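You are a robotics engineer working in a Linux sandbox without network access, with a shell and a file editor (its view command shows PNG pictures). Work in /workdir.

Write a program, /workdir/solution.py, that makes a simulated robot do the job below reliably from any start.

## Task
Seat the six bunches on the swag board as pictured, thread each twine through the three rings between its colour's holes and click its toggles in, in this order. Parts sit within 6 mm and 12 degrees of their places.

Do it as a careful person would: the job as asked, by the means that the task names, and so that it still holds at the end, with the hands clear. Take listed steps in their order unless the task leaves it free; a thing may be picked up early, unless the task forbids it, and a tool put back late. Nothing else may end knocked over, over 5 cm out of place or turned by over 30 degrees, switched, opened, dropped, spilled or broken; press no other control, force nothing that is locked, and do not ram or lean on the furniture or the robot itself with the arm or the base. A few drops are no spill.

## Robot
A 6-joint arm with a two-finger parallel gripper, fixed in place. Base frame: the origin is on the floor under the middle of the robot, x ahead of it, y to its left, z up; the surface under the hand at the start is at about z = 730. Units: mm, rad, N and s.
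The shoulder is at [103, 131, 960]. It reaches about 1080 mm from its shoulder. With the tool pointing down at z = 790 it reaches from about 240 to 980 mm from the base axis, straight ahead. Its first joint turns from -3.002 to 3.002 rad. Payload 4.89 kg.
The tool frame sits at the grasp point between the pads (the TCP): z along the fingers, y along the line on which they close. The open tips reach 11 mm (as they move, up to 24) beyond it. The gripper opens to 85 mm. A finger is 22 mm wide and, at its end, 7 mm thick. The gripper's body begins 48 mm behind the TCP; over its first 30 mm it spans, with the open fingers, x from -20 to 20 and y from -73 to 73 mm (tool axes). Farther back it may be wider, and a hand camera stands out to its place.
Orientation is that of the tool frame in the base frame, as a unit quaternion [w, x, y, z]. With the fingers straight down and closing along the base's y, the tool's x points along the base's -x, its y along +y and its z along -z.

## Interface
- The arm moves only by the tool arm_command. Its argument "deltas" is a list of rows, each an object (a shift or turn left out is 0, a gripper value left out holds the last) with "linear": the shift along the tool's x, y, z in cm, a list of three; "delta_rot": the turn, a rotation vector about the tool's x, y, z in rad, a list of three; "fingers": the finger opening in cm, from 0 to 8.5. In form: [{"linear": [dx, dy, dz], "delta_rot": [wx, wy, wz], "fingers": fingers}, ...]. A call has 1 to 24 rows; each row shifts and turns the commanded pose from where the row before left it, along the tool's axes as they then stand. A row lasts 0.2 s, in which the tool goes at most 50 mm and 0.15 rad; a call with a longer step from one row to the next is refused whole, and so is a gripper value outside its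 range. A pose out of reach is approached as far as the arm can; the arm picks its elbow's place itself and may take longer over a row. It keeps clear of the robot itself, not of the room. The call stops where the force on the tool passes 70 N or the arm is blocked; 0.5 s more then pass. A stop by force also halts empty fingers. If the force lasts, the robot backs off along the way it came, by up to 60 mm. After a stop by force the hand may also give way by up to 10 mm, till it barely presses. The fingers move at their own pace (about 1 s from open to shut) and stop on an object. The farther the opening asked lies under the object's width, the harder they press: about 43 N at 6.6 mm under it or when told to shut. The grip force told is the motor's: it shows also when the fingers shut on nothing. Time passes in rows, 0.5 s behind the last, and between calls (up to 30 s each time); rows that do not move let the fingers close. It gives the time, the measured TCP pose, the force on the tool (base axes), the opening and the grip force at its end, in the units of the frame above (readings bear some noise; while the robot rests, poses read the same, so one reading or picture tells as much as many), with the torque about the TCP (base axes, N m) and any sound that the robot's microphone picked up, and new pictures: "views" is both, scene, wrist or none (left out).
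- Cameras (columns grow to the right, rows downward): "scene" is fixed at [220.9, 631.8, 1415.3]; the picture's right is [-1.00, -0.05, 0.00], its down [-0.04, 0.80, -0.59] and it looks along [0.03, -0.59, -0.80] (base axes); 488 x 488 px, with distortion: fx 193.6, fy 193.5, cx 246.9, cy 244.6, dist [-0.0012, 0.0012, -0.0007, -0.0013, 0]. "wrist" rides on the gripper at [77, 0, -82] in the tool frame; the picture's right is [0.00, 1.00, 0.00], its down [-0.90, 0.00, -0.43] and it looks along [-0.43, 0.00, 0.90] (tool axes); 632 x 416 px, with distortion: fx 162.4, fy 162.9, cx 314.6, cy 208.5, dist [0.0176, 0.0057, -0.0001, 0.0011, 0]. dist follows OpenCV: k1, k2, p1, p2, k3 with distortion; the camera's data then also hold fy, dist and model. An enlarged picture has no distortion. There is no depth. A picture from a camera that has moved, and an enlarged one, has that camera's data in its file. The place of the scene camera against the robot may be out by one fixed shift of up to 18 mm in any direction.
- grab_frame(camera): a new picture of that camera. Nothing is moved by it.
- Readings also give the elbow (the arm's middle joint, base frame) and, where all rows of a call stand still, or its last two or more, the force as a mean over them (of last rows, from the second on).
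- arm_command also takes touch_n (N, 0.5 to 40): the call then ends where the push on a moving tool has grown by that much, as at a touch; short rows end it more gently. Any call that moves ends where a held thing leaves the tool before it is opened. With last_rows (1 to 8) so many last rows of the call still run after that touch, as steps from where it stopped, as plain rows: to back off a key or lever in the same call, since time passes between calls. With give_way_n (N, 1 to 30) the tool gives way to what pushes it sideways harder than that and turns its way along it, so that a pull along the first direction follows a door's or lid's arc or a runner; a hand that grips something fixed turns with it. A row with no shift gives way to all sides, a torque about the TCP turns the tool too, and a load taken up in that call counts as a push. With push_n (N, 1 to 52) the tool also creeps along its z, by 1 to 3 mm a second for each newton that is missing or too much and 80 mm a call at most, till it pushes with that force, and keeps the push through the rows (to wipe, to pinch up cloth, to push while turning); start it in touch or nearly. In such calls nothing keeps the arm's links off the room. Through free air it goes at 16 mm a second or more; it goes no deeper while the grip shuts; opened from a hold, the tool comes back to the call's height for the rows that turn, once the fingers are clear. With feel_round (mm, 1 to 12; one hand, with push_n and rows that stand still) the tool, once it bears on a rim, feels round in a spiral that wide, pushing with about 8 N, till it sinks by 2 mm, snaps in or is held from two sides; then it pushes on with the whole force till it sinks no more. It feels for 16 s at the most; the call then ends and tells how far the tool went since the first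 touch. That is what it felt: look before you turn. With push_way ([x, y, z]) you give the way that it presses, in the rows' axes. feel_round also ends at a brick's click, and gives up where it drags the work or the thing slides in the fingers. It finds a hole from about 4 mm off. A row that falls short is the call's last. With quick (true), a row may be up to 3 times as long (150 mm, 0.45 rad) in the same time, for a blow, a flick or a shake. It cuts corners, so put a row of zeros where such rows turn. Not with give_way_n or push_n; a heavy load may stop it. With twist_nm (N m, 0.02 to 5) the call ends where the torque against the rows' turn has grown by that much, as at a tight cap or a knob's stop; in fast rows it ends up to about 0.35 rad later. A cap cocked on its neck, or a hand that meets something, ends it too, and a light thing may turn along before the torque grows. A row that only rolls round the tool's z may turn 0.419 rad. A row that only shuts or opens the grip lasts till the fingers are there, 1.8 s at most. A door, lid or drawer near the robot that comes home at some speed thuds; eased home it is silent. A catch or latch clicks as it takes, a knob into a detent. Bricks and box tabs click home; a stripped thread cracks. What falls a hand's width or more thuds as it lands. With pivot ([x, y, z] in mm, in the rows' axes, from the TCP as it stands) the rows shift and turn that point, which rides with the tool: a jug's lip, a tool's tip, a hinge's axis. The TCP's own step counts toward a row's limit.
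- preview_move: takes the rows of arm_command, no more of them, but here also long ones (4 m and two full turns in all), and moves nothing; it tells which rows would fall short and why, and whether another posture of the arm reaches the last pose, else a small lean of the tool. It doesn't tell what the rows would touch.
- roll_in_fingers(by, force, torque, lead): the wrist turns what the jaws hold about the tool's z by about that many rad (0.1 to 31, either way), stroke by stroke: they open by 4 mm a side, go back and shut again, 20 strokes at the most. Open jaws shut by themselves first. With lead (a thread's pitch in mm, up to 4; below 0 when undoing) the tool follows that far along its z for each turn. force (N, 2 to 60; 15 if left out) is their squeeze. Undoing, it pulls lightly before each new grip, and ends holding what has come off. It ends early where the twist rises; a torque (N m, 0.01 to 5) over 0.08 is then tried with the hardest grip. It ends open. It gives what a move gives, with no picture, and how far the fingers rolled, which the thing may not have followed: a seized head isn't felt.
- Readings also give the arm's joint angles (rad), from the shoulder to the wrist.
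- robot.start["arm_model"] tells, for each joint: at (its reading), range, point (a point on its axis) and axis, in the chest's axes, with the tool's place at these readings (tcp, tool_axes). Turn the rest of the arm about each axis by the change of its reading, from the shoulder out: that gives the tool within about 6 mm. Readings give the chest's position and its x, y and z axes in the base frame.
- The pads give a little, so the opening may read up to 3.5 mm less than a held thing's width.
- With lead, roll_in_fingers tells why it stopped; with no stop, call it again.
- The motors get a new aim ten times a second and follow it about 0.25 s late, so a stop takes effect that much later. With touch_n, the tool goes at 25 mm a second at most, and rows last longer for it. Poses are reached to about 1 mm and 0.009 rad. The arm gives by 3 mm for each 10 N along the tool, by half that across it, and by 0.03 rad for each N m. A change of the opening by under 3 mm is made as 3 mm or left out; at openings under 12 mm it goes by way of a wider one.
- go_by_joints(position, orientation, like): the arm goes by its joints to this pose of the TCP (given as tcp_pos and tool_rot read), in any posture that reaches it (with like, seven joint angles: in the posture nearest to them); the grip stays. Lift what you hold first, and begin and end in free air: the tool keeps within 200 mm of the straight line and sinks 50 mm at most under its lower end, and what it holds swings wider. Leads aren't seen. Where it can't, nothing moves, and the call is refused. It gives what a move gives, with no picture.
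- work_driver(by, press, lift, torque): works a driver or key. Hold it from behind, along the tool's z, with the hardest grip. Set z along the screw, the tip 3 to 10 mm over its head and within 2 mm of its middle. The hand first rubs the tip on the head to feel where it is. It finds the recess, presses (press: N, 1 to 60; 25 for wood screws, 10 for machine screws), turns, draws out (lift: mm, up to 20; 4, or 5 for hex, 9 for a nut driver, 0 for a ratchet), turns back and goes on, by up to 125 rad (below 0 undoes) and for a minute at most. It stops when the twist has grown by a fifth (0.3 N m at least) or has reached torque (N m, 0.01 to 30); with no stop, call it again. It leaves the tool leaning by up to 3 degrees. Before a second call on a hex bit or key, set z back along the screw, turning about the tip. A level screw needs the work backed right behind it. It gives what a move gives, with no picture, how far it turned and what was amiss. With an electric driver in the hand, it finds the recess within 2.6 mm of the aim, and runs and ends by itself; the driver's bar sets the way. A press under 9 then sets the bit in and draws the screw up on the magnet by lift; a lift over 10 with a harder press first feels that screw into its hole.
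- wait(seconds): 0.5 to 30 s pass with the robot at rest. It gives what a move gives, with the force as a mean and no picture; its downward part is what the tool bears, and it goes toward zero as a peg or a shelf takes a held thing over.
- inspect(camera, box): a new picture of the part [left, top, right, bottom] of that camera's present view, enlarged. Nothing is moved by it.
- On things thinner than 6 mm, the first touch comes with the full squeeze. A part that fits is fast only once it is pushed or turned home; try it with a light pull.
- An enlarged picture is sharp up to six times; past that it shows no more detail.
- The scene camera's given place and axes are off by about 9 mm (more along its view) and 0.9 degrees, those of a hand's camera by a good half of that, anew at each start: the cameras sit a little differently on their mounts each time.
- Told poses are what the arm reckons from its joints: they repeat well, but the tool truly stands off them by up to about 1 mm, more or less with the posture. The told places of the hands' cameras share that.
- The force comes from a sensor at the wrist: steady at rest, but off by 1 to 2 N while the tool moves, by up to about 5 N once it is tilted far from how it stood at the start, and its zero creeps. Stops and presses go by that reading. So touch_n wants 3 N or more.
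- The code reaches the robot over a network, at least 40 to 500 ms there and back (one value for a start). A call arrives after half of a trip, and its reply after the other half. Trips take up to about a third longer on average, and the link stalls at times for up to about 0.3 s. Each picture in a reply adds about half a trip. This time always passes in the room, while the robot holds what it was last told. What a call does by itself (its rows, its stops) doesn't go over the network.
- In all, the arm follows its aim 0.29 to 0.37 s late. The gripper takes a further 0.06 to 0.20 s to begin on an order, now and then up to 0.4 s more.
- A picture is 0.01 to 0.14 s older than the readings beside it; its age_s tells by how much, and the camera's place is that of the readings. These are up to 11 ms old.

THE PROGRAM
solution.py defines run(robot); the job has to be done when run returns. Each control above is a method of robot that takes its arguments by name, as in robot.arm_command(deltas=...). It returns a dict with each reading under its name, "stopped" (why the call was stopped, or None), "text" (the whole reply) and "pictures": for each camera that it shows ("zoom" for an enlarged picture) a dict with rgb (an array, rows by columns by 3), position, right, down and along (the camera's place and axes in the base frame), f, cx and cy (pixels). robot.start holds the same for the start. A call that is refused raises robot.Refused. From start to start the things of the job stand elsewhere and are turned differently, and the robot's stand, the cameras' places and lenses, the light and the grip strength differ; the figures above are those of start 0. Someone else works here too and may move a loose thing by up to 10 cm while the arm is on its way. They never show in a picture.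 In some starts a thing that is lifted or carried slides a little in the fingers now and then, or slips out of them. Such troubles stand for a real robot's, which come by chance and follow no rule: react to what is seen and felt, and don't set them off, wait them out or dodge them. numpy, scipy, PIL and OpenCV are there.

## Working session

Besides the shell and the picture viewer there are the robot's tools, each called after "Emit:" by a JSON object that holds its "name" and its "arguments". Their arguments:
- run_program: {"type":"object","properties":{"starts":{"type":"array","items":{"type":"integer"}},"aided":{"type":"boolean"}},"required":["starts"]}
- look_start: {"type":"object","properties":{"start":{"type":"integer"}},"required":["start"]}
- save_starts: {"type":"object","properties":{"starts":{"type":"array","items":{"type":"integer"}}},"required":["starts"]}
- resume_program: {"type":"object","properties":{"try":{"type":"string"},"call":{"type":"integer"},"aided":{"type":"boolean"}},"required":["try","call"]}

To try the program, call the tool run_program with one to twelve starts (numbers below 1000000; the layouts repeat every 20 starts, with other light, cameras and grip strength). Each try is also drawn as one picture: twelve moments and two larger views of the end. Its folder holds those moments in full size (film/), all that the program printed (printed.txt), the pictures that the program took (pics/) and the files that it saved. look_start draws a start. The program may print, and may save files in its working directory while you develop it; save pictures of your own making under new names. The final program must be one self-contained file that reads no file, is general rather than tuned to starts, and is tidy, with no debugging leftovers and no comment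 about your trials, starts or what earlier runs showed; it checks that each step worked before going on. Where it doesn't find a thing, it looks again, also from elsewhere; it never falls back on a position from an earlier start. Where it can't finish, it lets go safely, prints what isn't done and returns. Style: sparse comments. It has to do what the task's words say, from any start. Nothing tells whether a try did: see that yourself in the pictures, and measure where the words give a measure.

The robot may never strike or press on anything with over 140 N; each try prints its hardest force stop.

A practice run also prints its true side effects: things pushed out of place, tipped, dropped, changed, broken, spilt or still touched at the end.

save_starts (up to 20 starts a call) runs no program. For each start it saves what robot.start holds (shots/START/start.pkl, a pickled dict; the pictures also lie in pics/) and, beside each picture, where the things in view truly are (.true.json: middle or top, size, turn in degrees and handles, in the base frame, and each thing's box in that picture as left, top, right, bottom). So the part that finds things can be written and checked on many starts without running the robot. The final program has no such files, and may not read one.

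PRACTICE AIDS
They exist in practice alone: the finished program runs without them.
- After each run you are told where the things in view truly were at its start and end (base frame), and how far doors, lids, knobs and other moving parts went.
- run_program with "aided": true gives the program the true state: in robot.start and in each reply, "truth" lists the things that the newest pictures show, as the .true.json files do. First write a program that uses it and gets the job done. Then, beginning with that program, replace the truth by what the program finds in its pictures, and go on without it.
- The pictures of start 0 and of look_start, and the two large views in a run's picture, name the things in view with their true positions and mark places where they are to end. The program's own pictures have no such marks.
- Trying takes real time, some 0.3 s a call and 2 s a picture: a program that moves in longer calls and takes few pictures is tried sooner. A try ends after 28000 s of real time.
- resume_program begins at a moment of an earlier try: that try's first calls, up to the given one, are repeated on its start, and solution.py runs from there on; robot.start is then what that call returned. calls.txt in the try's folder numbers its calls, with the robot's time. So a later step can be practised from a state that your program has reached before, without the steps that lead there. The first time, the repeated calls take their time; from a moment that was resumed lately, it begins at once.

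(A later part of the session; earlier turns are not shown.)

Emit:
{"name": "run_program", "arguments": {"starts": [205,206,207,210,211,213,214,217,218,219], "aided": true}}

```text
start 205: the program ran to its end; ended at 2008 s after 1175 calls; force stops 0; side effects: none; picture: runs/058_start205/film.png
truly, at the start (base frame, mm): ringed willow bunch middle [504.0, -472.0, 759.0], turned 45.0 degrees; ringed bud bunch middle [653.0, -323.0, 759.0], turned 45.0 degrees; ringed berry bunch middle [356.0, -620.0, 759.0], turned 45.0 degrees; ringed fern bunch middle [727.0, -249.0, 759.0], turned 45.0 degrees; ringed heather bunch middle [430.0, -546.0, 759.0], turned 45.0 degrees; ringed eucalyptus bunch middle [578.0, -398.0, 759.0], turned 45.0 degrees; red twine middle [216.0, -626.0, 743.0]; red toggle middle [298.0, -739.0, 747.0], turned 45.0 degrees; red toggle middle [329.0, -708.0, 747.0], turned 45.0 degrees; blue twine middle [732.0, -109.0, 743.0]; blue toggle middle [845.0, -192.0, 747.0], turned 45.0 degrees; blue toggle middle [814.0, -223.0, 747.0], turned 45.0 degrees; swag board middle [474.0, -368.0, 743.0], turned 45.0 degrees
truly, at the end (base frame, mm): ringed willow bunch middle [226.0, -508.0, 759.0], turned 45.0 degrees; ringed bud bunch middle [290.0, -445.0, 759.0], turned 45.0 degrees; ringed berry bunch middle [353.0, -381.0, 759.0], turned 45.0 degrees; ringed fern bunch middle [488.0, -246.0, 759.0], turned 46.0 degrees; ringed heather bunch middle [552.0, -183.0, 759.0], turned 45.0 degrees; ringed eucalyptus bunch middle [615.0, -119.0, 759.0], turned 45.0 degrees; red twine middle [245.0, -406.0, 754.0]; red toggle middle [118.0, -499.0, 767.0], turned 174.0 degrees; red toggle middle [342.0, -275.0,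 767.0], turned -69.0 degrees; blue twine middle [513.0, -137.0, 753.0]; blue toggle middle [605.0, -11.0, 767.0], turned -75.0 degrees; blue toggle middle [381.0, -235.0, 767.0], turned -45.0 degrees; swag board middle [474.0, -368.0, 743.0], turned 45.0 degrees
Done: six bunches seated, two twines threaded, four toggles in.

start 206: the program ran to its end; ended at 1831 s after 1225 calls; force stops 0; side effects: none; picture: runs/058_start206/film.png
truly, at the start (base frame, mm): ringed willow bunch middle [539.0, -437.0, 759.0], turned 45.0 degrees; ringed bud bunch middle [688.0, -288.0, 759.0], turned 45.0 degrees; ringed berry bunch middle [391.0, -585.0, 759.0], turned 45.0 degrees; ringed fern bunch middle [762.0, -214.0, 759.0], turned 45.0 degrees; ringed heather bunch middle [465.0, -511.0, 759.0], turned 45.0 degrees; ringed eucalyptus bunch middle [614.0, -362.0, 759.0], turned 45.0 degrees; red twine middle [251.0, -590.0, 743.0]; blue twine middle [767.0, -74.0, 743.0]; blue toggle middle [881.0, -156.0, 747.0], turned 45.0 degrees
truly, at the end (base frame, mm): ringed willow bunch middle [261.0, -474.0, 759.0], turned 45.0 degrees; ringed bud bunch middle [327.0, -410.0, 759.0], turned 45.0 degrees; ringed berry bunch middle [389.0, -347.0, 759.0], turned 45.0 degrees; ringed fern bunch middle [522.0, -212.0, 759.0], turned 45.0 degrees; ringed heather bunch middle [586.0, -148.0, 759.0], turned 45.0 degrees; ringed eucalyptus bunch middle [650.0, -84.0, 759.0], turned 45.0 degrees; red twine middle [282.0, -374.0, 754.0]; red toggle middle [377.0, -240.0, 767.0], turned -11.0 degrees; blue twine middle [551.0, -109.0, 756.0]; blue toggle middle [641.0, 24.0, 767.0], turned -135.0 degrees; blue toggle middle [417.0, -200.0, 767.0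], turned -140.0 degrees; swag board middle [509.0, -332.0, 743.0], turned 45.0 degrees
Done: six bunches seated, two twines threaded, four toggles in.

start 207: the program ran to its end; ended at 451 s after 339 calls; force stops 0; side effects: none; picture: runs/058_start207/film.png
truly, at the start (base frame, mm): ringed willow bunch middle [504.0, -472.0, 759.0], turned 45.0 degrees; ringed bud bunch middle [653.0, -323.0, 759.0], turned 45.0 degrees; ringed berry bunch middle [356.0, -620.0, 759.0], turned 45.0 degrees; ringed fern bunch middle [727.0, -249.0, 759.0], turned 45.0 degrees; ringed heather bunch middle [430.0, -546.0, 759.0], turned 45.0 degrees; ringed eucalyptus bunch middle [578.0, -398.0, 759.0], turned 45.0 degrees; red twine middle [216.0, -626.0, 743.0]; red toggle middle [329.0, -708.0, 747.0], turned 45.0 degrees; blue twine middle [732.0, -109.0, 743.0]; blue toggle middle [845.0, -192.0, 747.0], turned 45.0 degrees; blue toggle middle [814.0, -223.0, 747.0], turned 45.0 degrees; swag board middle [474.0, -368.0, 743.0], turned 45.0 degrees
truly, at the end (base frame, mm): ringed willow bunch middle [226.0, -509.0, 759.0], turned 44.0 degrees; ringed bud bunch middle [290.0, -445.0, 759.0], turned 45.0 degrees; ringed berry bunch middle [354.0, -381.0, 759.0], turned 45.0 degrees; ringed fern bunch middle [488.0, -247.0, 759.0], turned 45.0 degrees; ringed heather bunch middle [551.0, -184.0, 759.0], turned 45.0 degrees; ringed eucalyptus bunch middle [614.0, -120.0, 759.0], turned 45.0 degrees; red twine middle [239.0, -503.0, 747.0]; red toggle middle [288.0, -725.0, 747.0], turned 32.0 degrees; red toggle middle [325.0, -288.0, 763.0], turned -176.0 degrees; blue twine middle [732.0, -109.0, 743.0]; blue toggle middle [845.0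, -192.0, 747.0], turned 45.0 degrees; blue toggle middle [814.0, -223.0, 747.0], turned 45.0 degrees; swag board middle [474.0, -368.0, 743.0], turned 45.0 degrees
Stopped: a blue toggle was not found
Not done: thread the blue twine; click in the outer red toggle; click in the inner red toggle; click in the inner blue toggle; click in the outer blue toggle

start 210: the program ran to its end; ended at 1689 s after 1066 calls; force stops 0; side effects: none; picture: runs/058_start210/film.png
truly, at the start (base frame, mm): ringed willow bunch middle [590.0, 72.0, 759.0], turned 90.0 degrees; ringed bud bunch middle [590.0, 282.0, 759.0], turned 90.0 degrees; ringed berry bunch middle [590.0, -138.0, 759.0], turned 90.0 degrees; ringed fern bunch middle [590.0, 388.0, 759.0], turned 90.0 degrees; ringed heather bunch middle [590.0, -32.0, 759.0], turned 90.0 degrees; ringed eucalyptus bunch middle [590.0, 178.0, 759.0], turned 90.0 degrees; red twine middle [495.0, -240.0, 743.0]; red toggle middle [633.0, -262.0, 747.0], turned 90.0 degrees; red toggle middle [633.0, -218.0, 747.0], turned 90.0 degrees; blue twine middle [495.0, 490.0, 743.0]; swag board middle [495.0, 125.0, 743.0], turned 90.0 degrees
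truly, at the end (base frame, mm): ringed willow bunch middle [419.0, -149.0, 759.0], turned 90.0 degrees; ringed bud bunch middle [421.0, -59.0, 759.0], turned 90.0 degrees; ringed berry bunch middle [418.0, 31.0, 759.0], turned 90.0 degrees; ringed fern bunch middle [420.0, 221.0, 759.0], turned 91.0 degrees; ringed heather bunch middle [418.0, 311.0, 759.0], turned 91.0 degrees; ringed eucalyptus bunch middle [420.0, 401.0, 759.0], turned 90.0 degrees; red twine middle [364.0, -58.0, 754.0]; red toggle middle [336.0, -220.0, 767.0], turned -34.0 degrees; red toggle middle [336.0, 97.0, 767.0], turned -85.0 degrees; blue twine middle [367.0, 348.0, 756.0]; blue toggle middle [336.0, 470.0, 767.0], turned -64.0 degrees; blue toggle middle [336.0, 153.0, 767.0], turned -95.0 degrees; swag board middle [495.0, 125.0, 743.0], turned 90.0 degrees
Done: six bunches seated, two twines threaded, four toggles in.

start 211: the program ran to its end; ended at 1399 s after 1022 calls; force stops 0; side effects: none; picture: runs/058_start211/film.png
truly, at the start (base frame, mm): ringed willow bunch middle [433.0, -472.0, 759.0], turned 45.0 degrees; ringed bud bunch middle [582.0, -324.0, 759.0], turned 45.0 degrees; ringed berry bunch middle [285.0, -621.0, 759.0], turned 45.0 degrees; ringed fern bunch middle [656.0, -249.0, 759.0], turned 45.0 degrees; ringed heather bunch middle [359.0, -546.0, 759.0], turned 45.0 degrees; ringed eucalyptus bunch middle [508.0, -398.0, 759.0], turned 45.0 degrees; red twine middle [145.0, -626.0, 743.0]; blue twine middle [661.0, -110.0, 743.0]; blue toggle middle [775.0, -192.0, 747.0], turned 45.0 degrees; blue toggle middle [743.0, -223.0, 747.0], turned 45.0 degrees; swag board middle [403.0, -368.0, 743.0], turned 45.0 degrees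; swag leaflet middle [708.0, -589.0, 863.0], turned -133.0 degrees
truly, at the end (base frame, mm): ringed willow bunch middle [156.0, -510.0, 759.0], turned 44.0 degrees; ringed bud bunch middle [219.0, -444.0, 759.0], turned 45.0 degrees; ringed berry bunch middle [283.0, -382.0, 759.0], turned 45.0 degrees; ringed fern bunch middle [417.0, -247.0, 759.0], turned 45.0 degrees; ringed heather bunch middle [481.0, -184.0, 759.0], turned 45.0 degrees; ringed eucalyptus bunch middle [545.0, -120.0, 759.0], turned 46.0 degrees; red twine middle [176.0, -409.0, 755.0]; red toggle middle [271.0, -275.0, 767.0], turned -160.0 degrees; blue twine middle [444.0, -142.0, 754.0]; blue toggle middle [535.0, -11.0, 767.0], turned -136.0 degrees; blue toggle middle [310.0, -235.0, 767.0], turned -21.0 degrees; swag board middle [403.0, -368.0, 743.0], turned 45.0 degrees; swag leaflet middle [708.0, -589.0, 863.0], turned -133.0 degrees
Done: six bunches seated, two twines threaded, four toggles in.

start 213: the program ran to its end; ended at 2034 s after 1209 calls; force stops 0; side effects: none; picture: runs/058_start213/film.png
truly, at the start (base frame, mm): ringed willow bunch middle [469.0, -437.0, 759.0], turned 45.0 degrees; ringed bud bunch middle [617.0, -288.0, 759.0], turned 45.0 degrees; ringed berry bunch middle [320.0, -585.0, 759.0], turned 45.0 degrees; ringed fern bunch middle [691.0, -214.0, 759.0], turned 45.0 degrees; ringed heather bunch middle [395.0, -511.0, 759.0], turned 45.0 degrees; ringed eucalyptus bunch middle [543.0, -362.0, 759.0], turned 45.0 degrees; red twine middle [180.0, -590.0, 743.0]; red toggle middle [263.0, -704.0, 747.0], turned 45.0 degrees; red toggle middle [294.0, -673.0, 747.0], turned 45.0 degrees; blue twine middle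 [696.0, -74.0, 743.0]; blue toggle middle [810.0, -156.0, 747.0], turned 45.0 degrees; blue toggle middle [779.0, -187.0, 747.0], turned 45.0 degrees; swag board middle [439.0, -332.0, 743.0], turned 45.0 degrees
truly, at the end (base frame, mm): ringed willow bunch middle [191.0, -474.0, 759.0], turned 45.0 degrees; ringed bud bunch middle [255.0, -410.0, 759.0], turned 45.0 degrees; ringed berry bunch middle [318.0, -347.0, 759.0], turned 45.0 degrees; ringed fern bunch middle [451.0, -212.0, 759.0], turned 45.0 degrees; ringed heather bunch middle [515.0, -148.0, 759.0], turned 45.0 degrees; ringed eucalyptus bunch middle [581.0, -86.0, 759.0], turned 45.0 degrees; red twine middle [211.0, -375.0, 755.0]; red toggle middle [82.0, -464.0, 767.0], turned 149.0 degrees; red toggle middle [306.0, -240.0, 767.0], turned -91.0 degrees; blue twine middle [479.0, -109.0, 757.0]; blue toggle middle [570.0, 24.0, 767.0], turned -135.0 degrees; blue toggle middle [346.0, -200.0, 767.0], turned -167.0 degrees; swag board middle [439.0, -332.0, 743.0], turned 45.0 degrees
Done: six bunches seated, two twines threaded, four toggles in.

start 214: the program ran to its end; ended at 1959 s after 2061 calls; force stops 0; side effects: none; picture: runs/058_start214/film.png
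truly, at the start (base frame, mm): ringed willow bunch middle [469.0, -508.0, 759.0], turned 45.0 degrees; ringed bud bunch middle [617.0, -359.0, 759.0], turned 45.0 degrees; ringed berry bunch middle [320.0, -656.0, 759.0], turned 45.0 degrees; ringed fern bunch middle [691.0, -285.0, 759.0], turned 45.0 degrees; ringed heather bunch middle [394.0, -582.0, 759.0], turned 45.0 degrees; ringed eucalyptus bunch middle [543.0, -433.0, 759.0], turned 45.0 degrees; red twine middle [180.0, -661.0, 743.0]; red toggle middle [263.0, -775.0, 747.0], turned 45.0 degrees; red toggle middle [294.0, -744.0, 747.0], turned 45.0 degrees; blue twine middle [696.0, -145.0, 743.0]; blue toggle middle [810.0, -227.0, 747.0], turned 45.0 degrees; blue toggle middle [779.0, -258.0, 747.0], turned 45.0 degrees; swag board middle [438.0, -403.0, 743.0], turned 45.0 degrees
truly, at the end (base frame, mm): ringed willow bunch middle [190.0, -544.0, 759.0], turned 45.0 degrees; ringed bud bunch middle [254.0, -481.0, 759.0], turned 45.0 degrees; ringed berry bunch middle [317.0, -417.0, 759.0], turned 45.0 degrees; ringed fern bunch middle [452.0, -283.0, 759.0], turned 45.0 degrees; ringed heather bunch middle [515.0, -220.0, 759.0], turned 45.0 degrees; ringed eucalyptus bunch middle [579.0, -156.0, 759.0], turned 45.0 degrees; red twine middle [183.0, -514.0, 746.0]; red toggle middle [177.0, -644.0, 747.0], turned 53.0 degrees; red toggle middle [286.0, -325.0, 763.0], turned 2.0 degrees; blue twine middle [577.0, -180.0, 749.0]; blue toggle middle [809.0, -226.0, 747.0], turned 50.0 degrees; blue toggle middle [359.0, -255.0, 763.0], turned -97.0 degrees; swag board middle [438.0, -403.0, 743.0], turned 45.0 degrees
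Stopped: a red toggle would not click in
Not done: click in the outer red toggle; click in the inner red toggle; click in the inner blue toggle; click in the outer blue toggle

start 217: the program ran to its end; ended at 1858 s after 1284 calls; force stops 0; side effects: none; picture: runs/058_start217/film.png
truly, at the start (base frame, mm): ringed willow bunch middle [539.0, -437.0, 759.0], turned 45.0 degrees; ringed bud bunch middle [688.0, -288.0, 759.0], turned 45.0 degrees; ringed berry bunch middle [391.0, -585.0, 759.0], turned 45.0 degrees; ringed fern bunch middle [762.0, -214.0, 759.0], turned 45.0 degrees; ringed heather bunch middle [465.0, -511.0, 759.0], turned 45.0 degrees; ringed eucalyptus bunch middle [614.0, -363.0, 759.0], turned 45.0 degrees; red twine middle [251.0, -590.0, 743.0]; red toggle middle [333.0, -704.0, 747.0], turned 45.0 degrees; red toggle middle [364.0, -673.0, 747.0], turned 45.0 degrees; blue twine middle [767.0, -74.0, 743.0]; blue toggle middle [881.0, -157.0, 747.0], turned 45.0 degrees; blue toggle middle [850.0, -188.0, 747.0], turned 45.0 degrees; swag board middle [509.0, -332.0, 743.0], turned 45.0 degrees
truly, at the end (base frame, mm): ringed willow bunch middle [261.0, -473.0, 759.0], turned 45.0 degrees; ringed bud bunch middle [325.0, -410.0, 759.0], turned 45.0 degrees; ringed berry bunch middle [388.0, -346.0, 759.0], turned 45.0 degrees; ringed fern bunch middle [522.0, -212.0, 759.0], turned 45.0 degrees; ringed heather bunch middle [586.0, -149.0, 759.0], turned 45.0 degrees; ringed eucalyptus bunch middle [648.0, -84.0, 759.0], turned 45.0 degrees; red twine middle [282.0, -372.0, 755.0]; red toggle middle [153.0, -464.0, 767.0], turned -165.0 degrees; red toggle middle [377.0, -240.0, 767.0],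 turned -75.0 degrees; blue twine middle [548.0, -104.0, 754.0]; blue toggle middle [641.0, 24.0, 767.0], turned -135.0 degrees; blue toggle middle [417.0, -200.0, 767.0], turned 159.0 degrees; swag board middle [509.0, -332.0, 743.0], turned 45.0 degrees; swag leaflet middle [828.0, -571.0, 863.0], turned -145.0 degrees
Done: six bunches seated, two twines threaded, four toggles in.

start 218: the program ran to its end; ended at 1509 s after 973 calls; force stops 0; side effects: none; picture: runs/058_start218/film.png
truly, at the start (base frame, mm): ringed willow bunch middle [539.0, -437.0, 759.0], turned 45.0 degrees; ringed bud bunch middle [688.0, -288.0, 759.0], turned 45.0 degrees; ringed berry bunch middle [391.0, -585.0, 759.0], turned 45.0 degrees; ringed fern bunch middle [823.0, -247.0, 759.0], turned -134.0 degrees; ringed heather bunch middle [465.0, -511.0, 759.0], turned 45.0 degrees; ringed eucalyptus bunch middle [614.0, -362.0, 759.0], turned 45.0 degrees; red twine middle [251.0, -590.0, 743.0]; red toggle middle [334.0, -704.0, 747.0], turned 45.0 degrees; red toggle middle [365.0, -673.0, 747.0], turned 45.0 degrees; blue twine middle [767.0, -74.0, 743.0]; blue toggle middle [881.0, -156.0, 747.0], turned 45.0 degrees; blue toggle middle [850.0, -187.0, 747.0], turned 45.0 degrees; swag board middle [509.0, -332.0, 743.0], turned 45.0 degrees
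truly, at the end (base frame, mm): ringed willow bunch middle [262.0, -474.0, 759.0], turned 44.0 degrees; ringed bud bunch middle [324.0, -408.0, 759.0], turned 45.0 degrees; ringed berry bunch middle [390.0, -347.0, 759.0], turned 46.0 degrees; ringed fern bunch middle [521.0, -211.0, 759.0], turned 43.0 degrees; ringed heather bunch middle [587.0, -148.0, 759.0], turned 46.0 degrees; ringed eucalyptus bunch middle [650.0, -84.0, 759.0], turned 45.0 degrees; red twine middle [263.0, -396.0, 755.0]; red toggle middle [153.0, -464.0, 767.0], turned 175.0 degrees; red toggle middle [377.0, -240.0, 767.0], turned 172.0 degrees; blue twine middle [574.0, -79.0, 754.0]; blue toggle middle [641.0, 24.0, 767.0], turned -105.0 degrees; blue toggle middle [417.0, -200.0, 767.0], turned -80.0 degrees; swag board middle [509.0, -332.0, 743.0], turned 45.0 degrees
Done: six bunches seated, two twines threaded, four toggles in.

start 219: the program ran to its end; ended at 1820 s after 1271 calls; force stops 0; side effects: none; picture: runs/058_start219/film.png
truly, at the start (base frame, mm): ringed willow bunch middle [504.0, -401.0, 759.0], turned 45.0 degrees; ringed bud bunch middle [653.0, -253.0, 759.0], turned 45.0 degrees; ringed berry bunch middle [356.0, -550.0, 759.0], turned 45.0 degrees; ringed fern bunch middle [727.0, -178.0, 759.0], turned 45.0 degrees; ringed heather bunch middle [430.0, -476.0, 759.0], turned 45.0 degrees; ringed eucalyptus bunch middle [578.0, -327.0, 759.0], turned 45.0 degrees; red twine middle [216.0, -555.0, 743.0]; red toggle middle [298.0, -668.0, 747.0], turned 45.0 degrees; red toggle middle [329.0, -637.0, 747.0], turned 45.0 degrees; blue twine middle [732.0, -39.0, 743.0]; blue toggle middle [845.0, -121.0, 747.0], turned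 45.0 degrees; blue toggle middle [814.0, -152.0, 747.0], turned 45.0 degrees
truly, at the end (base frame, mm): ringed willow bunch middle [226.0, -438.0, 759.0], turned 44.0 degrees; ringed bud bunch middle [288.0, -373.0, 759.0], turned 44.0 degrees; ringed berry bunch middle [353.0, -310.0, 759.0], turned 45.0 degrees; ringed fern bunch middle [487.0, -176.0, 759.0], turned 45.0 degrees; ringed heather bunch middle [551.0, -113.0, 759.0], turned 45.0 degrees; ringed eucalyptus bunch middle [615.0, -49.0, 759.0], turned 45.0 degrees; red twine middle [243.0, -335.0, 753.0]; red toggle middle [118.0, -428.0, 767.0], turned 90.0 degrees; red toggle middle [342.0, -204.0, 767.0], turned 171.0 degrees; blue twine middle [540.0, -46.0, 755.0]; blue toggle middle [605.0, 60.0, 767.0], turned -134.0 degrees; blue toggle middle [381.0, -165.0, 767.0], turned -80.0 degrees; swag board middle [474.0, -297.0, 743.0], turned 45.0 degrees; swag leaflet middle [825.0, -484.0, 863.0], turned -117.0 degrees
Done: six bunches seated, two twines threaded, four toggles in.
```

```bash
cd /workdir && dev/sm 058; grep -c FORCED runs/058_*/log.txt | cut -d: -f2 | tr '\n' ' '
```

```text
058_start205: DONE | seats 6 feed 6 draw 6 fetch 8 tow 0 roll 0 line 0 ins 4 press 0 snap 4 miss 0 drop 0 lost 0 short 0 cannot 8 cpu 114
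058_start206: DONE | seats 7 feed 7 draw 13 fetch 7 tow 7 roll 1 line 4 ins 4 press 0 snap 4 miss 1 drop 0 lost 0 short 2 cannot 24 cpu 162
058_start207: FAILED ['thread the blue twine', 'click in the outer red toggle', 'click in the inner red toggle', 'click in the inner blue toggle', 'click in the outer blue toggle'] | seats 6 feed 3 draw 3 fetch 1 tow 0 roll 0 line 0 ins 0 press 0 snap 0 miss 0 drop 0 lost 0 short 35 cannot 0 cpu 38
058_start210: DONE | seats 6 feed 6 draw 6 fetch 6 tow 0 roll 0 line 0 ins 4 press 0 snap 4 miss 0 drop 0 lost 0 short 2 cannot 4 cpu 106
058_start211: DONE | seats 6 feed 6 draw 6 fetch 5 tow 0 roll 0 line 0 ins 4 press 0 snap 4 miss 0 drop 0 lost 0 short 0 cannot 18 cpu 99
058_start213: DONE | seats 6 feed 6 draw 6 fetch 8 tow 0 roll 0 line 0 ins 4 press 1 snap 4 miss 0 drop 0 lost 0 short 0 cannot 24 cpu 109
058_start214: FAILED ['click in the outer red toggle', 'click in the inner red toggle', 'click in the inner blue toggle', 'click in the outer blue toggle'] | seats 6 feed 6 draw 6 fetch 40 tow 20 roll 0 line 0 ins 0 press 0 snap 0 miss 0 drop 0 lost 0 short 248 cannot 1096 cpu 257
058_start217: DONE | seats 6 feed 6 draw 6 fetch 10 tow 0 roll 0 line 0 ins 5 press 3 snap 4 miss 0 drop 0 lost 0 short 5 cannot 16 cpu 118
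058_start218: DONE | seats 6 feed 6 draw 6 fetch 2 tow 0 roll 0 line 0 ins 4 press 0 snap 4 miss 0 drop 0 lost 0 short 1 cannot 24 cpu 87
058_start219: DONE | seats 6 feed 6 draw 6 fetch 12 tow 2 roll 1 line 1 ins 4 press 0 snap 4 miss 0 drop 0 lost 0 short 0 cannot 55 cpu 133
21 21 1 17 17 23 9 20 14 21 
```

```bash
cd /workdir && for s in 207 214; do echo == $s; n=$(grep -n "STOP None" runs/058_start$s/log.txt | head -1 | cut -d: -f1); sed -n "$((n-16)),$((n+16))p" runs/058_start$s/log.txt | sed 's/  */ /g' | cut -c1-150; done
```

```text
== 207
#273 move [-158.2 179.1 73.5] [-5. 0. 0.] err [ 0.7 -0.3 0.1] F [ 0.8 -0.9 -0.4] o 25.6 390.8
#274 look v086 work/g/thread/find_toggle/g/measure_toggle/look_at
<< #274 measure_toggle = [-101.2 128.4 10.9] r6 p25.4 y-11.6 s0.94 | red toggle err [0.6 1.3 0.4] 80 116
>> #274 draw 1 [-101.2 128.4 10.9] r6 p25.4 y-11.6 s0.94 [-94.6 127.3 17.5] r0 p-0.7 y90.1 s0.80
<< #275 best_grip = [Pose([-76.5 124.5 14.1],[ -8.1 -10.3 7.2]), pin, 12.00]
#276 move [-77.1 120.3 48. ] [ -8. -10. 7.] err [-0.1 -0. -0.1] F [ 0.6 -0.6 0.3] o 11.6 394.4
#277 look v087 work/g/thread/g/draw/take_somehow/take_toggle/_take2/g/take
#278 move [-76.5 124.5 14.1] [ -8. -10. 7.] err [-0.1 -0.3 -0.2] F [ 0.1 -0.6 -0.2] o 11.6 396.7
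#279 fingers 0 6.0 28.0 F [ 0.8 -1.1 -0.3]
<< #279 take = Hold([-24. -0. 7.4],-36)
#280 move [-52.3 124.4 27.5] [ -8. -10. 7.] err [ 0.3 -0.1 -0.5] F [-0. -0.6 -0.8] o 6.0 400.3
#281 move [-40.3 124.4 30. ] [ -8. -10. 7.] err [ 0.4 -0.1 0.5] F [ 0.5 -0.5 -1. ] o 6.0 401.8
>> #281 lay 1 Hold([-24. -0. 7.4],-36) -50.63
#286 move [-36.7 176.9 28.9] [ 56. -28. 0.] err [-0.1 0.3 -0.2] F [ 1.3 -0.9 -0.8] o 6.0 405.9
#287 move [-36.7 176.9 19.9] [ 56. -28. 0.] err [ 0.1 -0. 0. ] F [ 1.2 -0.6 -0.8] o 6.0 407.2
#288 fingers 12 12.0 0.1 F [ 1.2 -0.4 -0.9]
#289 move [-27.7 190. 50. ] [ 56. -28. -0.] err [ -6.4 -9.3 -22.2] F [ 1.3 -0.4 -1.5] o 12.0 STOP None 410.0
#290 move [-43.5 81.6 77.4] [56. 0. 0.] err [ 9.2 98.9 -42.3] F [ 1.3 -0.4 -1.6] o 26.0 STOP None 411.5
#291 move [-38.8 0. 116. ] [90. 0. 0.] err [ 4.6 180.5 -81. ] F [ 1.3 -0.6 -1.1] o 26.0 STOP None 412.4
#292 move [-43.5 81.6 77.4] [56. 0. 0.] err [ 9.2 98.9 -42.3] F [ 1.1 -0.8 -1.2] o 26.0 STOP None 413.3
#293 look v088 work/g/thread/find_toggle/g/measure_toggle/look_at
#294 move [-124.4 135.8 77.4] [56. 0. 0.] err [ 90.2 44.7 -42.3] F [ 1.6 -0.4 -1.1] o 26.0 STOP None 414.4
#295 move [-79.3 0. 116. ] [90. 0. 0.] err [ 45.1 180.5 -81. ] F [ 1.3 -0.4 -1.2] o 26.0 STOP None 415.3
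#296 move [-124.4 135.8 77.4] [56. 0. 0.] err [ 90.2 44.7 -42.3] F [ 1.1 -0.8 -1.3] o 26.0 STOP None 416.2
#297 look v089 work/g/thread/find_toggle/g/measure_toggle/look_at
<< #297 measure_toggle = [-51.1 157.9 22.5] r0 p0.0 y49.1 s0.99 | red toggle err [0.8 1.8 1.1] 139 90
#298 move [-197.4 127.6 70.3] [56. 0. 0.] err [163.2 52.9 -35.3] F [ 1.4 -0.3 -1.3] o 26.0 STOP None 418.1
#299 move [-115.8 0. 116. ] [90. 0. 0.] err [ 81.6 180.5 -81. ] F [ 1.3 -0.6 -1.4] o 26.0 STOP None 419.0
#300 move [-197.4 127.6 70.3] [56. 0. 0.] err [163.2 52.9 -35.3] F [ 1.5 -0.2 -1.1] o 26.0 STOP None 419.9
#301 look v090 work/g/thread/rings_passed/g/twine_runs_through/look_at
#302 move [-132.1 31.6 70.3] [124. 0. 0.] err [ 97.9 148.9 -35.3] F [ 1.6 -0.4 -1.1] o 26.0 STOP None 420.9
#303 move [-83.2 0. 116. ] [90. 0. 0.] err [ 48.9 180.5 -81. ] F [ 1.3 -0.4 -1.1] o 26.0 STOP None 421.8
#304 move [-132.1 31.6 70.3] [124. 0. 0.] err [ 97.9 148.9 -35.3] F [ 1.5 -0.2 -1.5] o 26.0 STOP None 422.7
== 214
#642 move [-351.5 60. 48. ] [ 4. 52. 0.] err [ 0.2 0.1 -0. ] F [-0.4 -1.6 -0.4] o 20.8 1046.4
#643 look v169 work/g/plug/take_toggle/_take2/g/take
#644 move [-351.5 60. 10.2] [ 4. 52. 0.] err [-0.2 0.2 -0.1] F [-0.3 -1.7 0. ] o 20.8 1049.6
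#645 fingers 0 14.8 24.6 F [-0.1 -1.7 0.3]
<< #645 take = Hold([-5.1 0. -0.5],52)
#646 move [-351.6 60.1 32.1] [ 4. 52. 0.] err [ 0. -0.2 0.3] F [ 0.1 -1.3 -1.3] o 14.8 1053.4
CANNOT Pose([-345. 189.4 63. ],[ 90. -37.9 0. ])
CANNOT Pose([-358.3 186.4 63. ],[115. -37.9 0. ])
CANNOT Pose([-331.7 186.4 63. ],[ 65. -37.9 0. ])
CANNOT Pose([-369. 178.2 63. ],[140. -37.9 0. ])
FORCED insert fail 0 True
#652 move [-342.2 160.4 41.5] [ 40. -38. 0.] err [ 0.5 -0.1 0. ] F [-1.5 1.6 0.3] o 14.8 1059.8
>> #652 lay 0 Hold([-5.1 0. -0.5],52) -321.00
#659 move [-354.5 16.5 19.6] [-82. 52. 0.] err [-0.5 -0.4 0.5] F [-1. 0.1 -0.8] o 14.8 1070.0
#660 move [-354.5 16.5 10.6] [-82. 52. 0.] err [-0.3 -0.4 0.4] F [-0.9 -0.1 -1. ] o 14.8 1071.6
#661 fingers 19.3 19.5 0.0 F [-0.6 -0. -1. ]
#662 move [-360.7 59.3 44.5] [-82. 52. -0.] err [ 0.7 -2.7 -3.4] F [-1. -0.1 -1.6] o 19.5 STOP None 1075.1
#663 move [-410.8 70.3 66. ] [-82. 0. 0.] err [ 50.7 -13.9 -22.6] F [-0.6 -0.2 -1.8] o 25.5 STOP None 1076.5
#664 move [-385.4 0. 116. ] [90. 0. 0.] err [ 25.4 56.4 -72.6] F [-0.7 -0.3 -1.8] o 25.5 STOP None 1077.7
#665 move [-410.8 70.3 66. ] [-82. 0. 0.] err [ 50.7 -13.9 -22.6] F [-0.8 -0.1 -1.7] o 25.5 STOP None 1078.9
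#666 look v170 work/g/plug/find_toggle/g/measure_toggle/look_at
#667 move [-316.1 82.8 66. ] [-82. 0. 0.] err [-43.9 -26.4 -22.6] F [-0.7 -0. -1.9] o 25.5 STOP None 1080.7
#668 move [-338.1 0. 116. ] [90. 0. 0.] err [-22. 56.4 -72.6] F [-0.8 -0.2 -1.7] o 25.5 STOP None 1082.0
#669 move [-316.1 82.8 66. ] [-82. 0. 0.] err [-43.9 -26.4 -22.6] F [-0.7 -0.1 -2. ] o 25.5 STOP None 1083.2
#670 look v171 work/g/plug/find_toggle/g/measure_toggle/look_at
<< #670 measure_toggle = [-355.8 19.5 6.5] r0 p0.0 y-82.2 s0.99 | red toggle err [-1.3 1.6 1.3] 8 90
CANNOT Pose([-355.3 15.8 10.2],[277.8 52. 0. ])
>> #671 fetch 0 [-355.8 19.5 6.5] r0 p0.0 y-82.2 s0.99 -321.00
CANNOT Pose([-356.9 27.5 2.5],[-82.2 0. 0. ])
CANNOT Pose([-355.6 17.5 2.5],[-82.2 0. 0. ])
CANNOT Pose([-354.2 7.6 2.5],[-82.2 0. 0. ])
CANNOT Pose([-357. 28. 4.9],[-82.2 -12. 0. ])
CANNOT Pose([-354.1 7.1 4.9],[-82.2 12. 0. ])
```

View /workdir/runs/058_start207/film.png

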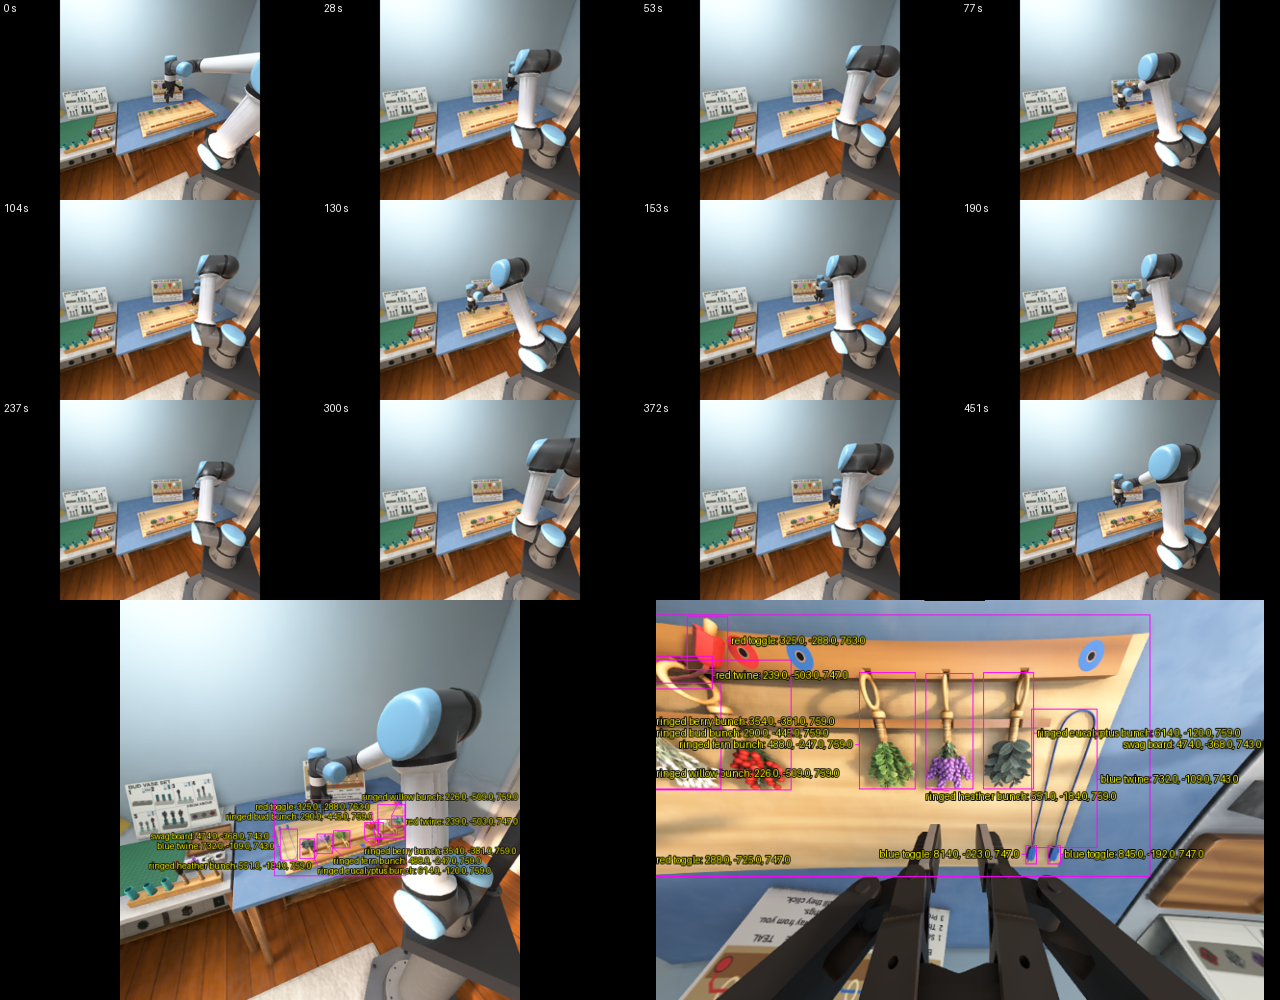

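```bash
cd /workdir && ls && ls src dev && wc -l src/*.py
```

```text
dev
pics
runs
shots
solution.py
src
src_bak_029
src_bak_036
src_bak_044
src_bak_049
src_bak_050
src_bak_052
start0
dev:
args.json
base.py
base2.py
cal0.py
data.py
e1.py
e10.py
e11.py
e12.py
e13.py
e14.py
e2.py
e3.py
e4.py
e5.py
e6.py
e7.py
e8.py
e9.py
extra.py
f
final_sheet.py
full.py
hook.py
hook2.py
inj.py
inj2.py
lg
meas.py
meas2.py
mk
mont.py
pick.py
res.py
seed
sh.py
sm
st.py
t_b2.py
t_b3.py
t_b4.py
t_board.py
t_bunch.py
t_clip.py
t_cmp.py
t_cmp2.py
t_cmp3.py
t_col.py
t_diag.py
t_fit2.py
t_fit3.py
t_fuzz.py
t_grip.py
t_leaf.py
t_leaf2.py
t_miss.py
t_pin.py
t_push.py
t_skew.py
t_st.py
t_sun.py
t_tab.py
t_tab2.py
t_tab3.py
t_tog.py
t_tog2.py
t_x.py
undefined.py
x3.npy

src:
a_core.py
b_board.py
c_bunch.py
d_toggle.py
e_arm.py
f_room.py
g_locate.py
h_job.py
  211 src/a_core.py
  110 src/b_board.py
  157 src/c_bunch.py
  168 src/d_toggle.py
  183 src/e_arm.py
  158 src/f_room.py
   48 src/g_locate.py
  708 src/h_job.py
 1743 total
```

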